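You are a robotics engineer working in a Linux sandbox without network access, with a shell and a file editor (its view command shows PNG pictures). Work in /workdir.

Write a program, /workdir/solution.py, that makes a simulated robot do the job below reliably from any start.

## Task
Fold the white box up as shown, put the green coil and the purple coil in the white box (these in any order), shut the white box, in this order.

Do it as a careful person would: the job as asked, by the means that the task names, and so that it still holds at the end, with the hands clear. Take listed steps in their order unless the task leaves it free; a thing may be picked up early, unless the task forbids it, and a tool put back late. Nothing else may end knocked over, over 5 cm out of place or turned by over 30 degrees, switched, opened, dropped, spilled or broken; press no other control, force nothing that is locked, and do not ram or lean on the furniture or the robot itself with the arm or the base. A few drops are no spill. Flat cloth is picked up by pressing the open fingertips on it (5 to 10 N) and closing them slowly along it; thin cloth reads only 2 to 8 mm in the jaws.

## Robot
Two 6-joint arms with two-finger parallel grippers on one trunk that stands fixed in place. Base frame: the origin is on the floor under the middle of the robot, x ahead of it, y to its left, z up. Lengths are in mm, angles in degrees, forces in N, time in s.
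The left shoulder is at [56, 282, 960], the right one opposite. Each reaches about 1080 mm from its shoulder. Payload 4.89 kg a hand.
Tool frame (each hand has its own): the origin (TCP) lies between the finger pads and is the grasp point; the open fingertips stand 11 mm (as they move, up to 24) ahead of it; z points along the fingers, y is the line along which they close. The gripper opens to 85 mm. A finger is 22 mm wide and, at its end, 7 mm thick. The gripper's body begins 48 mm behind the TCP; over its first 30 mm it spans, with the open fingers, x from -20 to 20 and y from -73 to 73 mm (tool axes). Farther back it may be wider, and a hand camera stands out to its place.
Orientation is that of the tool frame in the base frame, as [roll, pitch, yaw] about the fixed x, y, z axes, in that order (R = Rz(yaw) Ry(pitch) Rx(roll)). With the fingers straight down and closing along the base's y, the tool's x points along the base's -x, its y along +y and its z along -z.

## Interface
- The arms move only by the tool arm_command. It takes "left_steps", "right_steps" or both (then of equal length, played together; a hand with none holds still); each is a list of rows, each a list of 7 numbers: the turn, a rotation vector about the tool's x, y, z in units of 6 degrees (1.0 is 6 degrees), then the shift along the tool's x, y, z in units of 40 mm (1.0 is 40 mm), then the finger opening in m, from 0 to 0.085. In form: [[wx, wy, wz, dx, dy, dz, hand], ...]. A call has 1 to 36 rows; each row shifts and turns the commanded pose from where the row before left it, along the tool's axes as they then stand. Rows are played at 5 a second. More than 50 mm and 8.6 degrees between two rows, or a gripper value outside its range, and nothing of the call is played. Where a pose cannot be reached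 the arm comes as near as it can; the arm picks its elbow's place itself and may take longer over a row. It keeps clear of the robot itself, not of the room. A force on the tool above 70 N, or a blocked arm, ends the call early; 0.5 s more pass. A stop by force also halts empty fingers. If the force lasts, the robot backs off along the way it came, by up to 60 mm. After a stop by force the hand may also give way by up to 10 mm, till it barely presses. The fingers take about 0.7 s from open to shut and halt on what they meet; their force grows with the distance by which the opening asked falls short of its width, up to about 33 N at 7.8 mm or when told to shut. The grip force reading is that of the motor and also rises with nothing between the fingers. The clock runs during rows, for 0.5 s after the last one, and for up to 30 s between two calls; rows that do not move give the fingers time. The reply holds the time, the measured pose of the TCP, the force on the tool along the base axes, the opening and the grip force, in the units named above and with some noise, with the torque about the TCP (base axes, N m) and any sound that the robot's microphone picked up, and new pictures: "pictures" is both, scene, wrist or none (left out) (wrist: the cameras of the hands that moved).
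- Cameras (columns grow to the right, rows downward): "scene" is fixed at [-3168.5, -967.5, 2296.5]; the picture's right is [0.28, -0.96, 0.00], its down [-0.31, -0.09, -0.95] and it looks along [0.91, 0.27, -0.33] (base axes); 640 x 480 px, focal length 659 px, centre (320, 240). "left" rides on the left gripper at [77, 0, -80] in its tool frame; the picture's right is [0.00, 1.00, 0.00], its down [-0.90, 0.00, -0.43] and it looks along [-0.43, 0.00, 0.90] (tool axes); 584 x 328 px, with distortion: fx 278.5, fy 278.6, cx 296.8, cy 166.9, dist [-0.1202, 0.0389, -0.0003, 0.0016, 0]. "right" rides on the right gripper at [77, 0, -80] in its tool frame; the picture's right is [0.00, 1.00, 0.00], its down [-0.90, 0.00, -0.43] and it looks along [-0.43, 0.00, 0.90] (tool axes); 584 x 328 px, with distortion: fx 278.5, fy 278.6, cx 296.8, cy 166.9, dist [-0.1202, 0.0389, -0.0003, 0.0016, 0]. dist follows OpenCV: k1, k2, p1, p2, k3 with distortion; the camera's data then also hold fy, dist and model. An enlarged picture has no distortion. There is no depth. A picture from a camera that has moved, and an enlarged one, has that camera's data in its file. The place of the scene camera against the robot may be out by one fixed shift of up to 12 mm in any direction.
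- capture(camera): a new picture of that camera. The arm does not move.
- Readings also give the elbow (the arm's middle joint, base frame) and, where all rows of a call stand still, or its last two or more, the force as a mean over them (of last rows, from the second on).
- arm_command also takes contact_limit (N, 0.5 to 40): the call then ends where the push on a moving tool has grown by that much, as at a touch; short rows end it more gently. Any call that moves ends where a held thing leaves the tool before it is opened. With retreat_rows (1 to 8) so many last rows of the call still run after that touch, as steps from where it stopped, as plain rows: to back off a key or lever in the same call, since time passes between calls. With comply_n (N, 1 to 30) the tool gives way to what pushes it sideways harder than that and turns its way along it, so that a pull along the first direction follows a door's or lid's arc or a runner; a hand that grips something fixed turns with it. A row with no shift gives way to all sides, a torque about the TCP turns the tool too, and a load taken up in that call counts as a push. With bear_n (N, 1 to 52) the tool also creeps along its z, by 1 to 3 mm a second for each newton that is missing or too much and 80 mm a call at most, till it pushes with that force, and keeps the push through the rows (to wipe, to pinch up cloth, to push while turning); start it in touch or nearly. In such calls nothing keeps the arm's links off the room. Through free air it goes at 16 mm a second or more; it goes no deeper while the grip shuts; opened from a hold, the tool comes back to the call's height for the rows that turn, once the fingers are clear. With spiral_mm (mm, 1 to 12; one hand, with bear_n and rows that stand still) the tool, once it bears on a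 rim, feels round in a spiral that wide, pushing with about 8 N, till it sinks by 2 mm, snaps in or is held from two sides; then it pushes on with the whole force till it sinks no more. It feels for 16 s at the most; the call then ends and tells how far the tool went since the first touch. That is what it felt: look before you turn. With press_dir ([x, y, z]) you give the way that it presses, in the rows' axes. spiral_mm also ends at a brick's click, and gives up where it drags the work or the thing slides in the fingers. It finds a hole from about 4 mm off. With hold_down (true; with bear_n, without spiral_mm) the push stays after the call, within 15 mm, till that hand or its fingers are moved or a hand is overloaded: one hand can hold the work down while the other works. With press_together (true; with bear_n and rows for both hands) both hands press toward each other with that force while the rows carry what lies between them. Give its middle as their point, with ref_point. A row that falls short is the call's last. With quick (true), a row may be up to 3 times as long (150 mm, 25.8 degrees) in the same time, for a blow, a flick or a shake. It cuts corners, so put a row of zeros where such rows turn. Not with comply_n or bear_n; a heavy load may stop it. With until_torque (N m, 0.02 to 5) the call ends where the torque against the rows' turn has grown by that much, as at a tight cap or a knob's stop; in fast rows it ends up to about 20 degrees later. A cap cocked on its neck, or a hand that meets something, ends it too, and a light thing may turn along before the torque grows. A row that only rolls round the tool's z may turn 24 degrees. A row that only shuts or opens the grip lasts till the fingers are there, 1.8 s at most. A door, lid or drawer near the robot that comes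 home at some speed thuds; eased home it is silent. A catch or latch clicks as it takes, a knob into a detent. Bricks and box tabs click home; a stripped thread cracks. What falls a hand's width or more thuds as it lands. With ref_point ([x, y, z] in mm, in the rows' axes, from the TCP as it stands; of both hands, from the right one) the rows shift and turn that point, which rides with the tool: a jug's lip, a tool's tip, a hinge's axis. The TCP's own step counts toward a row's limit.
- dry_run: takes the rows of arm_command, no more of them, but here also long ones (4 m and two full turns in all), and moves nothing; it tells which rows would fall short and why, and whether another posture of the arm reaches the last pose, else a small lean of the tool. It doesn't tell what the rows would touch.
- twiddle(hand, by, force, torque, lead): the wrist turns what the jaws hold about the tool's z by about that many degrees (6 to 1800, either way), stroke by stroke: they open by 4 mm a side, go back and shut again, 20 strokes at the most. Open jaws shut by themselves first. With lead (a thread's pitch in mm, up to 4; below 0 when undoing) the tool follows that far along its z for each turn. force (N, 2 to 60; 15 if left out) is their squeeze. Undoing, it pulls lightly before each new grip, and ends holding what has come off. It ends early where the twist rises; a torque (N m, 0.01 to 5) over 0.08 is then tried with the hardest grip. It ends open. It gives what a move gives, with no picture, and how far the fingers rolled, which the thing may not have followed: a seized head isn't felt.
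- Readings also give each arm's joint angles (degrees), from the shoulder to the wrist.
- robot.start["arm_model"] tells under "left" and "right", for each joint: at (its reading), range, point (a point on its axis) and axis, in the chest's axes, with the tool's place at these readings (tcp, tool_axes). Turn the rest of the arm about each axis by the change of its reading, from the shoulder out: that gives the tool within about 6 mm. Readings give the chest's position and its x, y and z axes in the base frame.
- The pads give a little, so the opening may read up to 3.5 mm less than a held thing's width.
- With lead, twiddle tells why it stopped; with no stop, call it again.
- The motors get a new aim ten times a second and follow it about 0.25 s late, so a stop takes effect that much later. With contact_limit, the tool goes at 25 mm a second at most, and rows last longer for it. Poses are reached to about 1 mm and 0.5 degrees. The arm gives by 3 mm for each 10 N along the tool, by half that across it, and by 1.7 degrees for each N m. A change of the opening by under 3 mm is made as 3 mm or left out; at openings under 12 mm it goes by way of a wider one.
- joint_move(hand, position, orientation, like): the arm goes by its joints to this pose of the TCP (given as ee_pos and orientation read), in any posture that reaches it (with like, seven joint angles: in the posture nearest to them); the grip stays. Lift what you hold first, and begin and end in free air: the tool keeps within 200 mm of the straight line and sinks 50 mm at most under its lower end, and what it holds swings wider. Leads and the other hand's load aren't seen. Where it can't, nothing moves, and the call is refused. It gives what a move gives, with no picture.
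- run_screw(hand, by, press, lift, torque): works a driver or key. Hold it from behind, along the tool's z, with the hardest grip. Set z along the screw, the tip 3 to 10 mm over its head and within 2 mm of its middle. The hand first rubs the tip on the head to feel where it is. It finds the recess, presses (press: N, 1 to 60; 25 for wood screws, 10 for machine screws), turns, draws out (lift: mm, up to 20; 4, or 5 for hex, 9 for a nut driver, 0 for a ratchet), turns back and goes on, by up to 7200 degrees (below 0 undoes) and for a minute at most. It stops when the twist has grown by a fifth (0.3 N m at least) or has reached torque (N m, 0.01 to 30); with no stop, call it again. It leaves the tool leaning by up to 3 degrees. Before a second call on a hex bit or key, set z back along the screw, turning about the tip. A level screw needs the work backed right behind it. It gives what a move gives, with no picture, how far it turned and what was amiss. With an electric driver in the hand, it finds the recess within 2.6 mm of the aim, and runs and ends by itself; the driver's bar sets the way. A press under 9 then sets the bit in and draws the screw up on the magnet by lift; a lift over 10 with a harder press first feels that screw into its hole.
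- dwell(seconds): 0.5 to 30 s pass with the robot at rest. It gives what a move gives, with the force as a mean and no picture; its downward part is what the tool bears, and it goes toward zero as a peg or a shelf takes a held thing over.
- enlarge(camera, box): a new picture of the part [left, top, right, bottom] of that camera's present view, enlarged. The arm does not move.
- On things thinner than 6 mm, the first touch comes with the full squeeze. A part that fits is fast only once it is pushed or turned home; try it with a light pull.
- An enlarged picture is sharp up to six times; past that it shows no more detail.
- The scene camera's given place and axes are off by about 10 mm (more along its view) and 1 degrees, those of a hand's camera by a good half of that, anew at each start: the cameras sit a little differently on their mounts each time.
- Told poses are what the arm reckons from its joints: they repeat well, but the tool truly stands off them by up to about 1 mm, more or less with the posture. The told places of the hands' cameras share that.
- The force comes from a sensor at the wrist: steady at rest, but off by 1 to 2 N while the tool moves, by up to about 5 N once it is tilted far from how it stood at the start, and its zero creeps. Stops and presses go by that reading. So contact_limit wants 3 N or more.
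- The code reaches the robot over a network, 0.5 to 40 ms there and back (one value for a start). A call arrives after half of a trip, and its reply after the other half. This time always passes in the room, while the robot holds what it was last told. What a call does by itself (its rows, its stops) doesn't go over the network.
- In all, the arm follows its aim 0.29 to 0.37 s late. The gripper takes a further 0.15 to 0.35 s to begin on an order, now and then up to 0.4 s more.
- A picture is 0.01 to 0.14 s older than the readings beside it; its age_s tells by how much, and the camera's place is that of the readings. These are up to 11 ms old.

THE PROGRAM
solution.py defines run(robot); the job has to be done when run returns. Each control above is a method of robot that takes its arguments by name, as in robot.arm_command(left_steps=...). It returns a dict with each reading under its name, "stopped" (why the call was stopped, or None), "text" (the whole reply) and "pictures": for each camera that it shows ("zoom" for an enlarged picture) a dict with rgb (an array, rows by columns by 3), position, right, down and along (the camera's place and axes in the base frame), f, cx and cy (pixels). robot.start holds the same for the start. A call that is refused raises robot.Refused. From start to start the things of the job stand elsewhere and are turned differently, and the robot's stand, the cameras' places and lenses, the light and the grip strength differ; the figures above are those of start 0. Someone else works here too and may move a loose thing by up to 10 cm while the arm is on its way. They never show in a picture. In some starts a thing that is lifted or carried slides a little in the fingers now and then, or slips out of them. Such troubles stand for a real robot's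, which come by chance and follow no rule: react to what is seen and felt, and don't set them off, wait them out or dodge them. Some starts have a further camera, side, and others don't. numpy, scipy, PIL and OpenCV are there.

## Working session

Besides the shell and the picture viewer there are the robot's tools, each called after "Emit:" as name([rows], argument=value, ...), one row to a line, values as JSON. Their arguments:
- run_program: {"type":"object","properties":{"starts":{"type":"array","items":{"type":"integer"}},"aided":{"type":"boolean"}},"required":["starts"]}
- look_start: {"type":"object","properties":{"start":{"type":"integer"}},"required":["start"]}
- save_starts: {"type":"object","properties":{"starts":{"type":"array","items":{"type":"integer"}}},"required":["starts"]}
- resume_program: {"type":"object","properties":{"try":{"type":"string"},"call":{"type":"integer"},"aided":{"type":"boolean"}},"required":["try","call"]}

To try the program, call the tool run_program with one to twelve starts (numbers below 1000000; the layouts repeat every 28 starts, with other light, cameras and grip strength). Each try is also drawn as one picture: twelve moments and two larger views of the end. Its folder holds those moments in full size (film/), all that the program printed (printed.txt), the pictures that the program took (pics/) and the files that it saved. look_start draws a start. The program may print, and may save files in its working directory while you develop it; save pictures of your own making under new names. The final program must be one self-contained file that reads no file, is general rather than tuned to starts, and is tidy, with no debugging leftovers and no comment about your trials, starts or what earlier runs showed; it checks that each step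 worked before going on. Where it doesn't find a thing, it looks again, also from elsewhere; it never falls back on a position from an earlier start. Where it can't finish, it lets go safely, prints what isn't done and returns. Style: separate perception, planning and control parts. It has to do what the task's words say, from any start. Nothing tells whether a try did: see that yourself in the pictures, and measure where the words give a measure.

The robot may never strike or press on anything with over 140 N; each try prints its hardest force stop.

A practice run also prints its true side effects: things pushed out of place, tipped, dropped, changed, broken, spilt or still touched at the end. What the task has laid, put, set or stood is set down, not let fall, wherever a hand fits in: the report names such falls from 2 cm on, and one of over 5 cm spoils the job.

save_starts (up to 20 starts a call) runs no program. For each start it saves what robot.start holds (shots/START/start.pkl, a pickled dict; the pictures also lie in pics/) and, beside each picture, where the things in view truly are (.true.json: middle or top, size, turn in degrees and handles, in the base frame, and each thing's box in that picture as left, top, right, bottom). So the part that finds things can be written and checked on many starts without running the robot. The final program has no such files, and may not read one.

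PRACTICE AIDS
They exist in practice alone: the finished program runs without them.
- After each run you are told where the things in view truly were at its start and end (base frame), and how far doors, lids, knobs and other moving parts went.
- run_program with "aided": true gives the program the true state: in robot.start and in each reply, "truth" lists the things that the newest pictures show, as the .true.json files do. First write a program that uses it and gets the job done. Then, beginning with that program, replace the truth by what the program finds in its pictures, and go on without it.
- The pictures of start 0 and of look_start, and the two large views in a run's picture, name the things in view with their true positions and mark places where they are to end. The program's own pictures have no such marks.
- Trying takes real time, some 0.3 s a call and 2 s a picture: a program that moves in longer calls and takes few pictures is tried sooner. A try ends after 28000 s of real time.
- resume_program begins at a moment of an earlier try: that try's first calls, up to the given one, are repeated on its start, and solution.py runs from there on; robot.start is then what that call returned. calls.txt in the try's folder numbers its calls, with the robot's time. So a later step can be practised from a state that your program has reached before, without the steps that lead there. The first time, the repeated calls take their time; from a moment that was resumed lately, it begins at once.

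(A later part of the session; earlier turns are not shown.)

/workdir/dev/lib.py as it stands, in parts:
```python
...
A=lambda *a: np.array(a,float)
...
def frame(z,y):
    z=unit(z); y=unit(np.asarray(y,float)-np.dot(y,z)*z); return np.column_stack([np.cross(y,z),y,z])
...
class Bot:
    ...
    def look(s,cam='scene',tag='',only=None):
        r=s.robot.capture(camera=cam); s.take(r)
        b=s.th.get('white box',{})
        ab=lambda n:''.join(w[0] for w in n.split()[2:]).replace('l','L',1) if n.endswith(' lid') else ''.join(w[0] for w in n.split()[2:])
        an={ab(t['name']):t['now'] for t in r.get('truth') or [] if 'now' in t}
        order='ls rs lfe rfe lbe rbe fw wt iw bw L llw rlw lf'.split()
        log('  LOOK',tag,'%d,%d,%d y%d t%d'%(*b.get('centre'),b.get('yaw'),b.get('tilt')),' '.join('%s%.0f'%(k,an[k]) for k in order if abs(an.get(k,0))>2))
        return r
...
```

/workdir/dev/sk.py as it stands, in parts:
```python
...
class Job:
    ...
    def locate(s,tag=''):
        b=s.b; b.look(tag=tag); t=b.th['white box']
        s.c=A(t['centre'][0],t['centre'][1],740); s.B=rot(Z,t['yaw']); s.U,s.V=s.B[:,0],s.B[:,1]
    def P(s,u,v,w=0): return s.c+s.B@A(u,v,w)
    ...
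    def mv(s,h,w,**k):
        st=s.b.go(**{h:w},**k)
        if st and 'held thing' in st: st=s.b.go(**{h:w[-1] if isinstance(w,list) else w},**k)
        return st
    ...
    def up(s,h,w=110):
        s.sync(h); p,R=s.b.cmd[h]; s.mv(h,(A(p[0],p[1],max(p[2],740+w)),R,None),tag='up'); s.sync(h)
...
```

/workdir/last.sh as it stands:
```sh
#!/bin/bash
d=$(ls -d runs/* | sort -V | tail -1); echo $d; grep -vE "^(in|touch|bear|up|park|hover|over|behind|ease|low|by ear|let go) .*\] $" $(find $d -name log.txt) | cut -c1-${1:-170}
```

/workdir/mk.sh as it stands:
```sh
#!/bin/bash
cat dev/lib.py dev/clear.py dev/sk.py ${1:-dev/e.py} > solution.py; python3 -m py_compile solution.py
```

Emit:
resume_program(try="024_start2", call=171, aided=true)

```text
start 2: the program ran to its end; ended at 318 s after 24 calls; force stops 0; side effects: none; picture: runs/026_start2/film.png
truly, at the start (base frame, mm): white box middle [804.0, 107.0, 741.0], turned -2.0 degrees; coil middle [717.0, -217.0, 752.0], turned 16.0 degrees; white box inside top [804.0, 109.0, 743.0], turned -2.0 degrees; coil middle [910.0, -164.0, 752.0], turned 82.0 degrees; white box left lid wing middle [720.0, 312.0, 741.0], turned to 0.0 degrees (shut 90.0, open 0.0); white box left back ear middle [706.0, 212.0, 741.0], turned to 0.0 degrees (shut 90.0, open 0.0); white box left side middle [702.0, 111.0, 741.0], turned to -0.0 degrees (shut 90.0, open 0.0); white box lid middle [812.0, 306.0, 741.0], turned to 0.0 degrees (shut 90.0, open 0.0); white box back wall middle [808.0, 209.0, 741.0], turned to -0.0 degrees (shut 90.0, open 0.0); white box lid flap middle [815.0, 398.0, 741.0], turned to 0.0 degrees (shut 90.0, open 0.0); white box left front ear middle [699.0, 8.0, 741.0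], turned to -0.0 degrees (shut 90.0, open 0.0); white box right lid wing middle [903.0, 306.0, 741.0], turned to 0.0 degrees (shut 90.0, open 0.0); white box right back ear middle [910.0, 205.0, 741.0], turned to 0.0 degrees (shut 90.0, open 0.0); white box inner wall middle [798.0, -53.0, 741.0], turned to 0.0 degrees (shut 90.0, open 0.0); white box wall top middle [799.0, -24.0, 741.0], turned to -0.0 degrees (shut 90.0, open 0.0)
truly, at the end (base frame, mm): white box middle [676.0, 79.0, 742.0], turned -1.0 degrees; coil middle [717.0, -217.0, 752.0], turned 16.0 degrees; white box inside top [676.0, 81.0, 743.0], turned -1.0 degrees; coil middle [910.0, -164.0, 752.0], turned 82.0 degrees; white box inner wall middle [674.0, -3.0, 793.0], turned to 65.3 degrees (shut 90.0, open 0.0); white box wall top middle [673.0, -28.0, 785.0], turned to 51.9 degrees (shut 90.0, open 0.0); white box front wall middle [673.0, -13.0, 762.0], turned to 51.9 degrees (shut 90.0, open 0.0); white box right front ear middle [722.0, 2.0, 768.0], turned to 85.3 degrees (shut 90.0, open 0.0); white box right back ear middle [727.0, 154.0, 768.0], turned to 83.6 degrees (shut 90.0, open 0.0); white box left back ear middle [629.0, 156.0, 767.0], turned to 84.1 degrees (shut 90.0, open 0.0); white box left side middle [599.0, 81.0, 767.0], turned to 89.5 degrees (shut 90.0, open 0.0); white box right side middle [753.0, 77.0, 767.0], turned to 87.4 degrees (shut 90.0, open 0.0); white box back wall middle [678.0, 181.0, 741.0], turned to -0.0 degrees (shut 90.0, open 0.0); white box lid middle [680.0, 278.0, 741.0], turned to 0.0 degrees (shut 90.0, open 0.0); white box left lid wing middle [589.0, 284.0, 742.0], turned to 0.0 degrees (shut 90.0, open 0.0); white box right lid wing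 middle [772.0, 279.0, 742.0], turned to 0.0 degrees (shut 90.0, open 0.0)
truly, parts that move: white box left lid wing turns from 90 (shut) to 0 (open) degrees: 0 at the start, 0 to 0 on the way, 0 at the end; white box left back ear turns from 90 (shut) to 0 (open) degrees: 0 at the start, 0 to 85.7 on the way, 84.1 at the end; white box left side turns from 90 (shut) to 0 (open) degrees: -0 at the start, -0 to 91.9 on the way, 89.5 at the end; white box lid turns from 90 (shut) to 0 (open) degrees: 0 at the start, -0.2 to 0 on the way, 0 at the end; white box back wall turns from 90 (shut) to 0 (open) degrees: -0 at the start, -0.7 to 0.5 on the way, -0 at the end; white box lid flap turns from 90 (shut) to 0 (open) degrees: 0 at the start, 0 to 0 on the way, 0 at the end; white box left front ear turns from 90 (shut) to 0 (open) degrees: -0 at the start, -0 to -0 on the way, -0 at the end; white box right lid wing turns from 90 (shut) to 0 (open) degrees: 0 at the start, 0 to 0 on the way, 0 at the end
```

```bash
cd /workdir; ./last.sh 260 | head -40
```

```text
runs/026_start2
  LOOK  674,81,741 y-2 t0 ls92 rs92 lbe86 rbe85 fw89 wt63 iw98
press t=295 R p[671.3, 7.8, 818.9] e[0.0, 0.0, 0.0] F[-7.0, -0.6, 24.2] o0.0 | oF[-1.0, -1.2, 19.9] 
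  LOOK  674,81,741 y-2 t0 ls92 rs92 lbe86 rbe85 fw87 wt80 iw67
  LOOK  674,81,741 y-1 t0 ls92 rs92 lbe84 rbe84 fw87 wt80 iw67
  LOOK  674,81,741 y-1 t0 ls92 rs92 lbe84 rbe84 fw87 wt80 iw66
   !! gap 21 miss 0 push
push t=305 L p[673.1, 49.1, 774.0] e[0.2, 0.8, -1.1] F[1.3, 1.2, -1.4] o0.0 | oF[-7.2, 0.1, 24.8] 
  LOOK  674,81,742 y-1 t0 ls92 rs92 lbe84 rbe84 fw88 wt79 iw76
   !! gap 13 miss 0 push
push t=307 L p[673.2, 43.0, 773.3] e[0.6, 2.7, -1.8] F[1.7, 4.8, -2.6] o0.0 | oF[-5.5, -0.6, 25.1] 
  LOOK  674,81,742 y-1 t1 ls92 rs91 lbe84 rbe84 fw89 wt89 iw74
   !! gap 6 miss 0 push
push t=308 L p[674.2, 39.9, 773.5] e[1.8, 5.6, -1.6] F[1.9, 12.1, -2.6] o0.0 | oF[-2.9, -3.3, 25.1] 
  LOOK  675,78,742 y-1 t0 ls92 rs91 lbe84 rbe84 fw89 wt89 iw74
   !! gap 12 miss 0 press
press t=311 R p[673.2, 7.0, 817.8] e[0.0, 0.0, 0.0] F[-7.1, -5.9, 35.7] o0.0 | oF[2.8, 11.9, -3.4] 
  LOOK  675,78,742 y-1 t0 ls91 rs91 lbe84 rbe84 fw89 wt89 iw74
   !! gap 12 miss 0 press
press t=313 R p[673.3, 6.9, 817.7] e[0.0, 0.0, 0.0] F[-10.9, -8.1, 49.8] o0.0 | oF[3.7, 11.6, -3.5] 
  LOOK  675,78,741 y-1 t0 ls91 rs91 lbe84 rbe84 fw89 wt89 iw74
   !! gap 3 miss 0 push
push t=315 L p[674.1, 39.2, 773.7] e[1.9, 8.9, -1.4] F[3.1, 21.6, -2.0] o0.0 | oF[-10.4, -8.3, 49.9] 
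  LOOK  675,78,742 y-1 t0 ls91 rs91 lbe84 rbe84 fw89 wt89 iw74
   !! gap 17 miss 0 back
back t=317 L p[675.1, 129.9, 864.8] e[-0.6, -0.4, -0.3] F[1.5, -0.9, -1.9] o0.0 | oF[-10.2, -7.6, 49.9] 
  LOOK  675,78,741 y-1 t0 ls91 rs89 lbe84 rbe84 fw89 wt90 iw72
  LOOK  676,79,742 y-1 t0 ls90 rs87 lbe84 rbe84 fw52 wt52 iw65
```

```bash
cd /workdir; sed -n 132,137p runs/022_start2/calls.txt
cat > dev/e.py <<'E'
def run(robot):
    j=Job(robot); j.locate(); s=j; b=j.b; h='right'
    def pose(lean,u,w,g):
        t=np.radians(lean); R=frame(-Z*np.cos(t)+s.U*np.sin(t),s.V); return (s.P(u,-73.2,w)-R@A(0,0,24.5),R,g)
    s.mv(h,[pose(0,0,24,13),pose(45,20,32,13)],tag='lean',hold=2); b.look()
    s.mv(h,pose(45,20,28,10),tag='pinch',hold=4); b.look()
    R=b.cmd[h][1]
    for n in (8,20,35,50):
        s.mv(h,b.cmd[h]+(10,),tag='press',bear_n=n,hold=10,press_dir=[float(x) for x in R.T@-Z]); b.look()
    s.mv(h,b.cmd[h]+(30,),tag='open',hold=5); b.look()
    s.up(h,130); b.look()
    s.up('left',130); b.look()
E
./mk.sh
```

```text
132 245.3 s arm_command
133 245.3 s capture
134 247.4 s arm_command
135 247.5 s capture
136 249.4 s arm_command
137 249.4 s capture
```

Emit:
resume_program(try="022_start2", call=135, aided=true)

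```text
start 2: the program ran to its end; ended at 272 s after 20 calls; force stops 0; side effects: none; picture: runs/027_start2/film.png
truly, at the start (base frame, mm): white box middle [804.0, 107.0, 741.0], turned -2.0 degrees; coil middle [717.0, -217.0, 752.0], turned 16.0 degrees; white box inside top [804.0, 109.0, 743.0], turned -2.0 degrees; coil middle [910.0, -164.0, 752.0], turned 82.0 degrees; white box left lid wing middle [720.0, 312.0, 741.0], turned to 0.0 degrees (shut 90.0, open 0.0); white box left back ear middle [706.0, 212.0, 741.0], turned to 0.0 degrees (shut 90.0, open 0.0); white box left side middle [702.0, 111.0, 741.0], turned to -0.0 degrees (shut 90.0, open 0.0); white box lid middle [812.0, 306.0, 741.0], turned to 0.0 degrees (shut 90.0, open 0.0); white box back wall middle [808.0, 209.0, 741.0], turned to -0.0 degrees (shut 90.0, open 0.0); white box lid flap middle [815.0, 398.0, 741.0], turned to 0.0 degrees (shut 90.0, open 0.0); white box left front ear middle [699.0, 8.0, 741.0], turned to -0.0 degrees (shut 90.0, open 0.0); white box right lid wing middle [903.0, 306.0, 741.0], turned to 0.0 degrees (shut 90.0, open 0.0); white box right back ear middle [910.0, 205.0, 741.0], turned to 0.0 degrees (shut 90.0, open 0.0); white box inner wall middle [798.0, -53.0, 741.0], turned to 0.0 degrees (shut 90.0, open 0.0); white box wall top middle [799.0, -24.0, 741.0], turned to -0.0 degrees (shut 90.0, open 0.0)
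truly, at the end (base frame, mm): white box middle [674.0, 80.0, 742.0], turned -1.0 degrees; coil middle [717.0, -217.0, 752.0], turned 16.0 degrees; white box inside top [674.0, 82.0, 743.0], turned -1.0 degrees; coil middle [910.0, -164.0, 752.0], turned 82.0 degrees; white box inner wall middle [672.0, -4.0, 796.0], turned to 72.1 degrees (shut 90.0, open 0.0); white box wall top middle [671.0, -28.0, 785.0], turned to 38.5 degrees (shut 90.0, open 0.0); white box front wall middle [672.0, -12.0, 762.0], turned to 51.9 degrees (shut 90.0, open 0.0); white box left front ear middle [625.0, 6.0, 767.0], turned to 86.9 degrees (shut 90.0, open 0.0); white box right front ear middle [721.0, 3.0, 768.0], turned to 85.2 degrees (shut 90.0, open 0.0); white box left back ear middle [627.0, 158.0, 767.0], turned to 83.5 degrees (shut 90.0, open 0.0); white box right back ear middle [725.0, 156.0, 768.0], turned to 83.1 degrees (shut 90.0, open 0.0); white box back wall middle [676.0, 182.0, 742.0], turned to 0.0 degrees (shut 90.0, open 0.0); white box left side middle [597.0, 82.0, 767.0], turned to 89.5 degrees (shut 90.0, open 0.0); white box right side middle [751.0, 78.0, 767.0], turned to 87.2 degrees (shut 90.0, open 0.0); white box lid middle [678.0, 279.0, 742.0], turned to -0.0 degrees (shut 90.0, open 0.0); white box left lid wing middle [587.0, 285.0, 742.0], turned to 0.0 degrees (shut 90.0, open 0.0)
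truly, parts that move: white box left lid wing turns from 90 (shut) to 0 (open) degrees: 0 at the start, 0 to 0 on the way, 0 at the end; white box left back ear turns from 90 (shut) to 0 (open) degrees: 0 at the start, 0 to 85 on the way, 83.5 at the end; white box left side turns from 90 (shut) to 0 (open) degrees: -0 at the start, -0 to 92 on the way, 89.5 at the end; white box lid turns from 90 (shut) to 0 (open) degrees: 0 at the start, 0 to 0 on the way, -0 at the end; white box back wall turns from 90 (shut) to 0 (open) degrees: -0 at the start, -0 to 1.2 on the way, 0 at the end; white box lid flap turns from 90 (shut) to 0 (open) degrees: 0 at the start, 0 to 0 on the way, 0 at the end; white box left front ear turns from 90 (shut) to 0 (open) degrees: -0 at the start, -0 to 90.1 on the way, 86.9 at the end; white box right lid wing turns from 90 (shut) to 0 (open) degrees: 0 at the start, 0 to 0 on the way, 0 at the end
```

```bash
cd /workdir; ./last.sh 260 | head -40
```

```text
runs/027_start2
  LOOK  673,80,741 y-1 t0 ls92 rs92 lfe90 rfe90 lbe85 rbe84 fw90 wt55 iw117
lean t=250 R p[673.4, 7.0, 789.3] e[-1.0, 0.2, -0.0] F[-2.5, 5.6, 2.0] o13.6 | oF[-1.1, -0.5, 19.3] 
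  LOOK  673,80,741 y-1 t0 ls92 rs92 lfe90 rfe90 lbe84 rbe84 fw90 wt50 iw123
pinch t=252 R p[673.9, 7.6, 787.0] e[-0.5, 0.8, 1.7] F[-1.6, 4.6, 5.2] o11.3 | oF[-1.1, -0.5, 19.3] 
  LOOK  673,80,741 y-1 t0 ls92 rs92 lfe90 rfe90 lbe84 rbe84 fw90 wt52 iw123
press t=255 R p[674.4, 7.2, 782.3] e[0.0, 0.0, 0.0] F[-2.1, 5.6, 4.8] o10.3 | oF[-1.0, -0.7, 19.5] 
  LOOK  674,80,741 y-1 t0 ls92 rs92 lfe90 rfe90 lbe84 rbe84 fw90 wt55 iw122
press t=256 R p[673.8, 7.8, 779.4] e[0.0, 0.0, 0.0] F[-0.7, 5.1, -0.5] o10.8 | oF[-1.5, 1.5, 20.1] stopped in row 3 (right hand): the held thing left the tool; the comma
press t=259 R p[674.2, 7.0, 770.2] e[0.0, 0.0, 0.0] F[-2.8, 2.1, 19.5] o10.3 | oF[-0.9, -1.1, 18.9] 
  LOOK  674,80,741 y-1 t0 ls92 rs92 lfe90 rfe90 lbe84 rbe84 fw90 wt58 iw120
press t=262 R p[673.8, 7.0, 768.5] e[0.0, 0.0, 0.0] F[-2.7, 1.1, 34.2] o10.3 | oF[-0.8, -0.9, 18.6] 
  LOOK  674,80,741 y-1 t0 ls92 rs92 lfe90 rfe90 lbe84 rbe84 fw90 wt70 iw109
press t=265 R p[673.7, 7.0, 768.0] e[0.0, 0.0, 0.0] F[-2.1, -1.0, 51.3] o10.3 | oF[-0.8, -1.1, 19.3] 
  LOOK  674,80,741 y-1 t0 ls92 rs92 lfe90 rfe90 lbe84 rbe84 fw90 wt70 iw109
open t=269 R p[673.1, 6.7, 769.3] e[-0.6, -0.3, 1.3] F[-0.7, 0.6, 2.5] o29.9 | oF[-1.3, -0.5, 20.4] 
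  LOOK  674,80,741 y-1 t0 ls92 rs92 lfe90 rfe90 lbe84 rbe84 fw90 wt61 iw107
  LOOK  674,80,743 y-1 t1 ls92 rs92 lfe90 rfe90 lbe85 rbe85 fw90 wt58 iw105
  LOOK  674,80,742 y-1 t0 ls90 rs87 lfe87 rfe85 lbe84 rbe83 fw52 wt38 iw72
```

```bash
cd /workdir; sed -i 's/pose(45,20,32,13)/pose(52,20,34,13)/; s/pose(45,20,28,10)/pose(52,20,26,10)/' dev/e.py; ./mk.sh
```

```text
(no output)
```

Emit:
resume_program(try="022_start2", call=135, aided=true)

```text
start 2: the program ran to its end; ended at 272 s after 20 calls; force stops 0; side effects: none; picture: runs/028_start2/film.png
truly, at the start (base frame, mm): white box middle [804.0, 107.0, 741.0], turned -2.0 degrees; coil middle [717.0, -217.0, 752.0], turned 16.0 degrees; white box inside top [804.0, 109.0, 743.0], turned -2.0 degrees; coil middle [910.0, -164.0, 752.0], turned 82.0 degrees; white box left lid wing middle [720.0, 312.0, 741.0], turned to 0.0 degrees (shut 90.0, open 0.0); white box left back ear middle [706.0, 212.0, 741.0], turned to 0.0 degrees (shut 90.0, open 0.0); white box left side middle [702.0, 111.0, 741.0], turned to -0.0 degrees (shut 90.0, open 0.0); white box lid middle [812.0, 306.0, 741.0], turned to 0.0 degrees (shut 90.0, open 0.0); white box back wall middle [808.0, 209.0, 741.0], turned to -0.0 degrees (shut 90.0, open 0.0); white box lid flap middle [815.0, 398.0, 741.0], turned to 0.0 degrees (shut 90.0, open 0.0); white box left front ear middle [699.0, 8.0, 741.0], turned to -0.0 degrees (shut 90.0, open 0.0); white box right lid wing middle [903.0, 306.0, 741.0], turned to 0.0 degrees (shut 90.0, open 0.0); white box right back ear middle [910.0, 205.0, 741.0], turned to 0.0 degrees (shut 90.0, open 0.0); white box inner wall middle [798.0, -53.0, 741.0], turned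 to 0.0 degrees (shut 90.0, open 0.0); white box wall top middle [799.0, -24.0, 741.0], turned to -0.0 degrees (shut 90.0, open 0.0)
truly, at the end (base frame, mm): white box middle [674.0, 80.0, 742.0], turned -1.0 degrees; coil middle [717.0, -217.0, 752.0], turned 16.0 degrees; white box inside top [674.0, 82.0, 743.0], turned -1.0 degrees; coil middle [910.0, -164.0, 752.0], turned 82.0 degrees; white box inner wall middle [672.0, -4.0, 796.0], turned to 71.8 degrees (shut 90.0, open 0.0); white box wall top middle [672.0, -28.0, 785.0], turned to 38.6 degrees (shut 90.0, open 0.0); white box left back ear middle [627.0, 157.0, 767.0], turned to 83.5 degrees (shut 90.0, open 0.0); white box right back ear middle [725.0, 155.0, 768.0], turned to 83.3 degrees (shut 90.0, open 0.0); white box back wall middle [676.0, 182.0, 741.0], turned to -0.0 degrees (shut 90.0, open 0.0); white box right side middle [752.0, 78.0, 767.0], turned to 87.2 degrees (shut 90.0, open 0.0); white box left side middle [597.0, 82.0, 767.0], turned to 89.5 degrees (shut 90.0, open 0.0); white box lid middle [678.0, 279.0, 741.0], turned to 0.0 degrees (shut 90.0, open 0.0); white box left lid wing middle [587.0, 284.0, 742.0], turned to 0.0 degrees (shut 90.0, open 0.0); white box right lid wing middle [770.0, 280.0, 742.0], turned to 0.0 degrees (shut 90.0, open 0.0); white box lid flap middle [680.0, 372.0, 741.0], turned to 0.0 degrees (shut 90.0, open 0.0); leaflet middle [1068.0, 89.0, 873.0], turned -92.0 degrees
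truly, parts that move: white box left lid wing turns from 90 (shut) to 0 (open) degrees: 0 at the start, 0 to 0 on the way, 0 at the end; white box left back ear turns from 90 (shut) to 0 (open) degrees: 0 at the start, 0 to 84.6 on the way, 83.5 at the end; white box left side turns from 90 (shut) to 0 (open) degrees: -0 at the start, -0 to 92 on the way, 89.5 at the end; white box lid turns from 90 (shut) to 0 (open) degrees: 0 at the start, 0 to 0 on the way, 0 at the end; white box back wall turns from 90 (shut) to 0 (open) degrees: -0 at the start, -0 to 0.2 on the way, -0 at the end; white box lid flap turns from 90 (shut) to 0 (open) degrees: 0 at the start, 0 to 0 on the way, 0 at the end; white box left front ear turns from 90 (shut) to 0 (open) degrees: -0 at the start, -0 to 90 on the way, 86.9 at the end; white box right lid wing turns from 90 (shut) to 0 (open) degrees: 0 at the start, 0 to 0 on the way, 0 at the end
```

```bash
cd /workdir; ./last.sh 260 | head -40
```

```text
runs/028_start2
  LOOK  673,80,741 y-1 t0 ls92 rs92 lfe90 lbe85 rbe84 fw90 wt55 iw117
lean t=251 R p[672.0, 7.2, 789.0] e[-0.4, 0.4, -0.1] F[-1.4, 5.7, 1.4] o13.6 | oF[-1.2, -0.6, 19.4] 
  LOOK  674,80,741 y-1 t0 ls92 rs92 lfe90 lbe84 rbe84 fw90 wt50 iw122
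pinch t=252 R p[672.0, 7.5, 783.8] e[-0.4, 0.7, 2.7] F[-1.6, 5.1, 6.6] o11.3 | oF[-1.2, -0.7, 19.4] 
  LOOK  674,80,741 y-1 t0 ls92 rs92 lfe90 lbe84 rbe84 fw90 wt52 iw123
press t=255 R p[672.6, 7.1, 779.4] e[0.0, 0.0, 0.0] F[-1.4, 5.6, 5.2] o10.3 | oF[-1.2, -0.9, 19.2] 
  LOOK  674,80,741 y-1 t0 ls92 rs92 lfe90 lbe84 rbe84 fw90 wt55 iw122
press t=256 R p[671.9, 7.3, 777.0] e[0.0, 0.0, 0.0] F[0.1, 3.8, 0.3] o10.8 | oF[-1.1, -0.6, 19.4] stopped in row 3 (right hand): the held thing left the tool; the comma
press t=259 R p[672.1, 7.2, 775.7] e[0.0, 0.0, 0.0] F[-2.3, 1.4, 21.4] o10.3 | oF[-0.6, -0.8, 18.9] 
  LOOK  674,80,741 y-1 t0 ls92 rs92 lfe90 lbe84 rbe84 fw90 wt58 iw119
press t=262 R p[672.0, 7.1, 773.9] e[0.0, 0.0, 0.0] F[-4.6, 0.9, 33.8] o10.3 | oF[-0.9, -1.3, 19.7] 
  LOOK  674,80,741 y-1 t0 ls92 rs92 lfe90 lbe84 rbe84 fw90 wt70 iw109
press t=265 R p[671.9, 7.1, 773.3] e[0.0, 0.0, 0.0] F[-3.6, -0.1, 48.6] o10.3 | oF[-0.6, -1.0, 19.4] 
  LOOK  674,80,741 y-1 t0 ls92 rs92 lfe90 lbe84 rbe84 fw90 wt70 iw108
open t=268 R p[671.1, 6.7, 773.9] e[-0.8, -0.4, 0.6] F[-1.0, 1.1, 2.2] o29.9 | oF[-1.4, -0.5, 20.8] 
  LOOK  674,80,741 y-1 t0 ls92 rs92 lfe90 lbe84 rbe84 fw90 wt64 iw107
  LOOK  674,80,742 y-1 t0 ls92 rs92 lfe90 lbe84 rbe84 fw90 wt59 iw106
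  LOOK  674,80,742 y-1 t0 ls90 rs87 lfe87 lbe84 rbe83 fw52 wt39 iw72
```

```bash
cd /workdir; cat > dev/e.py <<'E'
def run(robot):
    j=Job(robot); j.locate(); s=j; b=j.b; h='right'
    def pose(lean,u,w,g):
        t=np.radians(lean); R=frame(-Z*np.cos(t)+s.U*np.sin(t),s.V); return (s.P(u,-73.2,w)-R@A(0,0,24.5),R,g)
    s.mv(h,[pose(0,0,24,13),pose(50,20,30,13)],tag='lean',hold=2)
    R=b.cmd[h][1]; pd=[float(x) for x in R.T@-Z]
    s.mv(h,pose(50,20,16,13),tag='down',hold=2,step=3); b.look()
    s.mv(h,b.cmd[h]+(0,),tag='pinch',hold=6); b.look()
    for n in (20,35,50):
        s.mv(h,b.cmd[h]+(0,),tag='press',bear_n=n,hold=10,press_dir=pd); b.look()
    p=b.cmd[h][0]
    for dv in (-2,-4,2):
        s.mv(h,(p+s.V*dv,R,0),tag='wig',bear_n=45,hold=5,press_dir=pd); b.look()
    s.mv(h,b.cmd[h]+(30,),tag='open',hold=5); b.look()
    s.up(h,130); b.look()
    s.up('left',130); b.look()
E
./mk.sh
```

```text
(no output)
```

Emit:
resume_program(try="022_start2", call=135, aided=true)

```text
start 2: the program ran to its end; ended at 277 s after 24 calls; force stops 0; side effects: none; picture: runs/029_start2/film.png
truly, at the start (base frame, mm): white box middle [804.0, 107.0, 741.0], turned -2.0 degrees; coil middle [717.0, -217.0, 752.0], turned 16.0 degrees; white box inside top [804.0, 109.0, 743.0], turned -2.0 degrees; coil middle [910.0, -164.0, 752.0], turned 82.0 degrees; white box left lid wing middle [720.0, 312.0, 741.0], turned to 0.0 degrees (shut 90.0, open 0.0); white box left back ear middle [706.0, 212.0, 741.0], turned to 0.0 degrees (shut 90.0, open 0.0); white box left side middle [702.0, 111.0, 741.0], turned to -0.0 degrees (shut 90.0, open 0.0); white box lid middle [812.0, 306.0, 741.0], turned to 0.0 degrees (shut 90.0, open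 0.0); white box back wall middle [808.0, 209.0, 741.0], turned to -0.0 degrees (shut 90.0, open 0.0); white box lid flap middle [815.0, 398.0, 741.0], turned to 0.0 degrees (shut 90.0, open 0.0); white box left front ear middle [699.0, 8.0, 741.0], turned to -0.0 degrees (shut 90.0, open 0.0); white box right lid wing middle [903.0, 306.0, 741.0], turned to 0.0 degrees (shut 90.0, open 0.0); white box right back ear middle [910.0, 205.0, 741.0], turned to 0.0 degrees (shut 90.0, open 0.0); white box inner wall middle [798.0, -53.0, 741.0], turned to 0.0 degrees (shut 90.0, open 0.0); white box wall top middle [799.0, -24.0, 741.0], turned to -0.0 degrees (shut 90.0, open 0.0)
truly, at the end (base frame, mm): white box middle [673.0, 80.0, 742.0], turned -1.0 degrees; coil middle [717.0, -217.0, 752.0], turned 16.0 degrees; white box inside top [673.0, 82.0, 743.0], turned -1.0 degrees; coil middle [910.0, -164.0, 752.0], turned 82.0 degrees; white box inner wall middle [671.0, -4.0, 797.0], turned to 72.5 degrees (shut 90.0, open 0.0); white box wall top middle [671.0, -28.0, 785.0], turned to 36.7 degrees (shut 90.0, open 0.0); white box left back ear middle [627.0, 158.0, 767.0], turned to 83.3 degrees (shut 90.0, open 0.0); white box right back ear middle [725.0, 156.0, 768.0], turned to 82.9 degrees (shut 90.0, open 0.0); white box back wall middle [676.0, 182.0, 742.0], turned to -0.0 degrees (shut 90.0, open 0.0); white box right side middle [751.0, 78.0, 767.0], turned to 87.2 degrees (shut 90.0, open 0.0); white box left side middle [597.0, 82.0, 767.0], turned to 89.5 degrees (shut 90.0, open 0.0); white box lid middle [678.0, 279.0, 741.0], turned to 0.0 degrees (shut 90.0, open 0.0); white box left lid wing middle [587.0, 285.0, 742.0], turned to 0.0 degrees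 (shut 90.0, open 0.0); white box right lid wing middle [770.0, 280.0, 742.0], turned to 0.0 degrees (shut 90.0, open 0.0); white box lid flap middle [680.0, 372.0, 741.0], turned to 0.0 degrees (shut 90.0, open 0.0); leaflet middle [1068.0, 89.0, 873.0], turned -92.0 degrees
truly, parts that move: white box left lid wing turns from 90 (shut) to 0 (open) degrees: 0 at the start, 0 to 0 on the way, 0 at the end; white box left back ear turns from 90 (shut) to 0 (open) degrees: 0 at the start, 0 to 84.6 on the way, 83.3 at the end; white box left side turns from 90 (shut) to 0 (open) degrees: -0 at the start, -0 to 92 on the way, 89.5 at the end; white box lid turns from 90 (shut) to 0 (open) degrees: 0 at the start, 0 to 0 on the way, 0 at the end; white box back wall turns from 90 (shut) to 0 (open) degrees: -0 at the start, -0 to 0.8 on the way, -0 at the end; white box lid flap turns from 90 (shut) to 0 (open) degrees: 0 at the start, 0 to 0 on the way, 0 at the end; white box left front ear turns from 90 (shut) to 0 (open) degrees: -0 at the start, -0 to 90.1 on the way, 86.9 at the end; white box right lid wing turns from 90 (shut) to 0 (open) degrees: 0 at the start, 0 to 0 on the way, 0 at the end
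```

```bash
cd /workdir; ./last.sh 260 | head -40
```

```text
runs/029_start2
  LOOK  673,80,741 y-1 t0 ls92 rs92 lfe90 lbe85 rbe84 fw90 wt55 iw117
lean t=251 R p[671.8, 7.3, 785.6] e[-1.2, 0.5, -0.1] F[-2.1, 5.2, 1.9] o13.6 | oF[-1.3, -0.3, 19.5] 
down t=253 R p[672.7, 7.8, 775.3] e[-0.3, 1.0, 3.6] F[-1.4, 5.6, 8.6] o13.6 | oF[-1.1, -0.8, 19.3] 
  LOOK  673,80,741 y-1 t0 ls92 rs92 lfe90 lbe84 rbe84 fw91 wt51 iw124
pinch t=255 R p[673.0, 7.0, 774.9] e[0.0, 0.2, 3.2] F[-1.7, 3.4, 8.6] o9.2 | oF[-1.1, -0.3, 19.2] 
  LOOK  673,80,741 y-1 t0 ls92 rs92 lfe90 lbe84 rbe84 fw91 wt57 iw122
press t=258 R p[673.0, 6.9, 774.7] e[0.0, 0.0, 0.0] F[-2.8, 2.4, 21.2] o9.2 | oF[-1.0, -0.3, 19.1] 
  LOOK  673,80,741 y-1 t0 ls92 rs92 lfe90 lbe84 rbe84 fw90 wt59 iw121
press t=261 R p[673.0, 6.9, 774.5] e[0.0, 0.0, 0.0] F[-0.1, 0.6, 35.3] o9.2 | oF[-1.3, -1.1, 19.4] 
  LOOK  673,80,741 y-1 t0 ls92 rs92 lfe90 lbe84 rbe84 fw90 wt60 iw120
press t=264 R p[672.8, 7.0, 774.2] e[0.0, 0.0, 0.0] F[-1.4, -0.9, 49.7] o9.2 | oF[-0.7, -1.0, 19.4] 
  LOOK  673,80,741 y-1 t0 ls92 rs92 lfe90 lbe84 rbe84 fw90 wt62 iw118
wig t=266 R p[672.9, 7.0, 774.1] e[0.0, 0.0, 0.0] F[-2.4, 5.9, 44.2] o9.2 | oF[-0.8, -1.4, 19.4] 
  LOOK  673,80,741 y-1 t0 ls92 rs92 lfe90 lbe84 rbe84 fw90 wt63 iw117
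wig t=268 R p[672.9, 6.8, 774.0] e[0.0, 0.0, 0.0] F[1.3, 17.4, 45.2] o9.2 | oF[-0.9, -1.4, 19.9] 
  LOOK  673,80,741 y-1 t0 ls92 rs92 lfe90 lbe84 rbe84 fw90 wt64 iw115
wig t=270 R p[672.9, 6.7, 773.7] e[0.0, 0.0, 0.0] F[-0.8, 11.5, 43.3] o9.2 | oF[-0.9, -1.3, 19.7] 
  LOOK  673,80,741 y-1 t0 ls92 rs92 lfe90 lbe84 rbe84 fw90 wt66 iw114
open t=274 R p[672.7, 6.3, 774.6] e[-0.2, -0.4, 0.9] F[0.1, 1.4, 4.2] o29.9 | oF[-1.5, -0.8, 20.9] 
  LOOK  673,80,741 y-1 t0 ls92 rs92 lfe90 lbe84 rbe84 fw90 wt60 iw108
  LOOK  673,80,743 y-1 t1 ls92 rs92 lfe90 lbe85 rbe84 fw90 wt56 iw109
  LOOK  673,80,742 y-1 t0 ls90 rs87 lfe87 lbe83 rbe83 fw52 wt37 iw72
```

```bash
cd /workdir; cat > dev/e.py <<'E'
def run(robot):
    j=Job(robot); j.locate(); s=j; b=j.b; h='right'
    def pose(lean,u,w,g):
        t=np.radians(lean); R=frame(-Z*np.cos(t)+s.U*np.sin(t),s.V); return (s.P(u,-73.2,w)-R@A(0,0,24.5),R,g)
    s.mv(h,[pose(0,0,24,13),pose(50,20,30,13)],tag='lean',hold=2)
    R=b.cmd[h][1]; pd=[float(x) for x in R.T@-Z]
    s.mv(h,pose(50,20,16,13),tag='down',hold=2,step=3)
    s.mv(h,b.cmd[h]+(13,),tag='press',bear_n=45,hold=10,press_dir=pd); b.look()
    for g in (0,14,0,14,0,30):
        s.mv(h,b.cmd[h]+(g,),tag='press',bear_n=45,hold=8,press_dir=pd); b.look()
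    s.up(h,130); b.look()
    s.up('left',130); b.look()
E
./mk.sh
```

```text
(no output)
```

Emit:
resume_program(try="022_start2", call=135, aided=true)

```text
start 2: the program ran to its end; ended at 277 s after 21 calls; force stops 0; side effects: none; picture: runs/030_start2/film.png
truly, at the start (base frame, mm): white box middle [804.0, 107.0, 741.0], turned -2.0 degrees; coil middle [717.0, -217.0, 752.0], turned 16.0 degrees; white box inside top [804.0, 109.0, 743.0], turned -2.0 degrees; coil middle [910.0, -164.0, 752.0], turned 82.0 degrees; white box left lid wing middle [720.0, 312.0, 741.0], turned to 0.0 degrees (shut 90.0, open 0.0); white box left back ear middle [706.0, 212.0, 741.0], turned to 0.0 degrees (shut 90.0, open 0.0); white box left side middle [702.0, 111.0, 741.0], turned to -0.0 degrees (shut 90.0, open 0.0); white box lid middle [812.0, 306.0, 741.0], turned to 0.0 degrees (shut 90.0, open 0.0); white box back wall middle [808.0, 209.0, 741.0], turned to -0.0 degrees (shut 90.0, open 0.0); white box lid flap middle [815.0, 398.0, 741.0], turned to 0.0 degrees (shut 90.0, open 0.0); white box left front ear middle [699.0, 8.0, 741.0], turned to -0.0 degrees (shut 90.0, open 0.0); white box right lid wing middle [903.0, 306.0, 741.0], turned to 0.0 degrees (shut 90.0, open 0.0); white box right back ear middle [910.0, 205.0, 741.0], turned to 0.0 degrees (shut 90.0, open 0.0); white box inner wall middle [798.0, -53.0, 741.0], turned to 0.0 degrees (shut 90.0, open 0.0); white box wall top middle [799.0, -24.0, 741.0], turned to -0.0 degrees (shut 90.0, open 0.0)
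truly, at the end (base frame, mm): white box middle [673.0, 80.0, 742.0], turned -1.0 degrees; coil middle [717.0, -217.0, 752.0], turned 16.0 degrees; white box inside top [673.0, 82.0, 743.0], turned -1.0 degrees; coil middle [910.0, -164.0, 752.0], turned 82.0 degrees; white box wall top middle [671.0, 7.0, 794.0], turned to 69.8 degrees (shut 90.0, open 0.0); white box inner wall middle [672.0, 11.0, 770.0], turned to 109.0 degrees (shut 90.0, open 0.0); white box front wall middle [671.0, 4.0, 767.0], turned to 89.8 degrees (shut 90.0, open 0.0); white box left back ear middle [628.0, 158.0, 766.0], turned to 83.6 degrees (shut 90.0, open 0.0); white box right back ear middle [722.0, 156.0, 766.0], turned to 83.2 degrees (shut 90.0, open 0.0); white box back wall middle [675.0, 182.0, 742.0], turned to -0.0 degrees (shut 90.0, open 0.0); white box left side middle [597.0, 82.0, 767.0], turned to 91.7 degrees (shut 90.0, open 0.0); white box right side middle [749.0, 78.0, 767.0], turned to 91.7 degrees (shut 90.0, open 0.0); white box lid middle [678.0, 279.0, 741.0], turned to 0.0 degrees (shut 90.0, open 0.0); white box left lid wing middle [586.0, 285.0, 742.0], turned to 0.0 degrees (shut 90.0, open 0.0); white box right lid wing middle [769.0, 281.0, 742.0], turned to 0.0 degrees (shut 90.0, open 0.0); white box lid flap middle [680.0, 372.0, 741.0], turned to 0.0 degrees (shut 90.0, open 0.0)
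truly, parts that move: white box left lid wing turns from 90 (shut) to 0 (open) degrees: 0 at the start, 0 to 0 on the way, 0 at the end; white box left back ear turns from 90 (shut) to 0 (open) degrees: 0 at the start, 0 to 84.6 on the way, 83.6 at the end; white box left side turns from 90 (shut) to 0 (open) degrees: -0 at the start, -0 to 91.9 on the way, 91.7 at the end; white box lid turns from 90 (shut) to 0 (open) degrees: 0 at the start, 0 to 0 on the way, 0 at the end; white box back wall turns from 90 (shut) to 0 (open) degrees: -0 at the start, -0 to 0.1 on the way, -0 at the end; white box lid flap turns from 90 (shut) to 0 (open) degrees: 0 at the start, 0 to 0 on the way, 0 at the end; white box left front ear turns from 90 (shut) to 0 (open) degrees: -0 at the start, -0 to 90.1 on the way, 89.6 at the end; white box right lid wing turns from 90 (shut) to 0 (open) degrees: 0 at the start, 0 to 0 on the way, 0 at the end
```

```bash
cd /workdir; ./last.sh 260 | head -40
```

```text
runs/030_start2
  LOOK  673,80,741 y-1 t0 ls92 rs92 lfe90 lbe85 rbe84 fw90 wt55 iw117
lean t=251 R p[672.3, 7.3, 785.4] e[-0.7, 0.5, -0.3] F[-1.2, 5.7, 1.5] o13.6 | oF[-1.4, -0.3, 19.8] 
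down t=253 R p[672.7, 7.8, 775.2] e[-0.3, 1.0, 3.5] F[-1.8, 5.5, 8.4] o13.6 | oF[-1.1, -0.7, 19.3] 
press t=256 R p[672.2, 8.1, 771.4] e[0.0, 0.0, 0.0] F[-2.4, 6.0, 44.8] o13.1 | oF[-1.1, -1.5, 19.6] 
  LOOK  673,80,741 y-1 t0 ls92 rs92 lfe90 lbe84 rbe84 fw90 wt70 iw105
press t=259 R p[672.4, 7.1, 771.4] e[0.0, 0.0, 0.0] F[-0.7, 1.5, 45.8] o9.2 | oF[-1.0, -0.5, 19.5] 
  LOOK  673,80,741 y-1 t0 ls92 rs92 lfe90 lbe84 rbe84 fw90 wt71 iw109
press t=262 R p[672.4, 7.6, 771.1] e[0.0, 0.0, 0.0] F[-0.1, 4.6, 44.6] o14.5 | oF[-1.2, -0.8, 19.5] 
  LOOK  673,80,741 y-1 t0 ls92 rs92 lfe90 lbe84 rbe84 fw90 wt73 iw106
press t=264 R p[672.4, 7.0, 771.1] e[0.0, 0.0, 0.0] F[0.4, 2.2, 44.0] o9.2 | oF[-1.1, -0.8, 19.7] 
  LOOK  673,80,741 y-1 t0 ls92 rs92 lfe90 lbe84 rbe84 fw90 wt72 iw108
press t=267 R p[672.5, 7.3, 771.2] e[0.0, 0.0, 0.0] F[0.1, 4.6, 44.9] o14.5 | oF[-1.2, -0.7, 19.6] 
  LOOK  673,80,741 y-1 t0 ls92 rs92 lfe90 lbe84 rbe84 fw90 wt73 iw106
press t=270 R p[672.5, 6.9, 771.2] e[0.0, 0.0, 0.0] F[-0.2, 2.0, 43.2] o9.2 | oF[-1.3, -0.4, 19.7] 
  LOOK  673,80,741 y-1 t0 ls92 rs92 lfe90 lbe84 rbe84 fw90 wt73 iw108
press t=273 R p[672.4, 7.5, 770.9] e[0.0, 0.0, 0.0] F[-0.7, 2.8, 44.6] o29.9 | oF[-1.3, -0.7, 19.6] 
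  LOOK  673,80,741 y-1 t0 ls92 rs92 lfe90 lbe84 rbe84 fw90 wt73 iw106
  LOOK  673,80,742 y-1 t0 ls92 rs92 lfe90 lbe84 rbe84 fw90 wt71 iw108
  LOOK  673,80,742 y-1 t0 ls92 rs92 lfe90 lbe84 rbe83 fw90 wt70 iw109
```

```bash
cd /workdir; ls; ls runs | tail -5; cat mk.sh last.sh; wc -l dev/*.py
```

```text
__pycache__
dev
last.sh
mk.sh
pics
runs
sheet.py
shots
solution.py
start0
026_start2
027_start2
028_start2
029_start2
030_start2
#!/bin/bash
cat dev/lib.py dev/clear.py dev/sk.py ${1:-dev/e.py} > solution.py; python3 -m py_compile solution.py
#!/bin/bash
d=$(ls -d runs/* | sort -V | tail -1); echo $d; grep -vE "^(in|touch|bear|up|park|hover|over|behind|ease|low|by ear|let go) .*\] $" $(find $d -name log.txt) | cut -c1-${1:-170}
   40 dev/clear.py
   12 dev/e.py
   76 dev/lib.py
  124 dev/sk.py
   23 dev/top.py
  275 total
```

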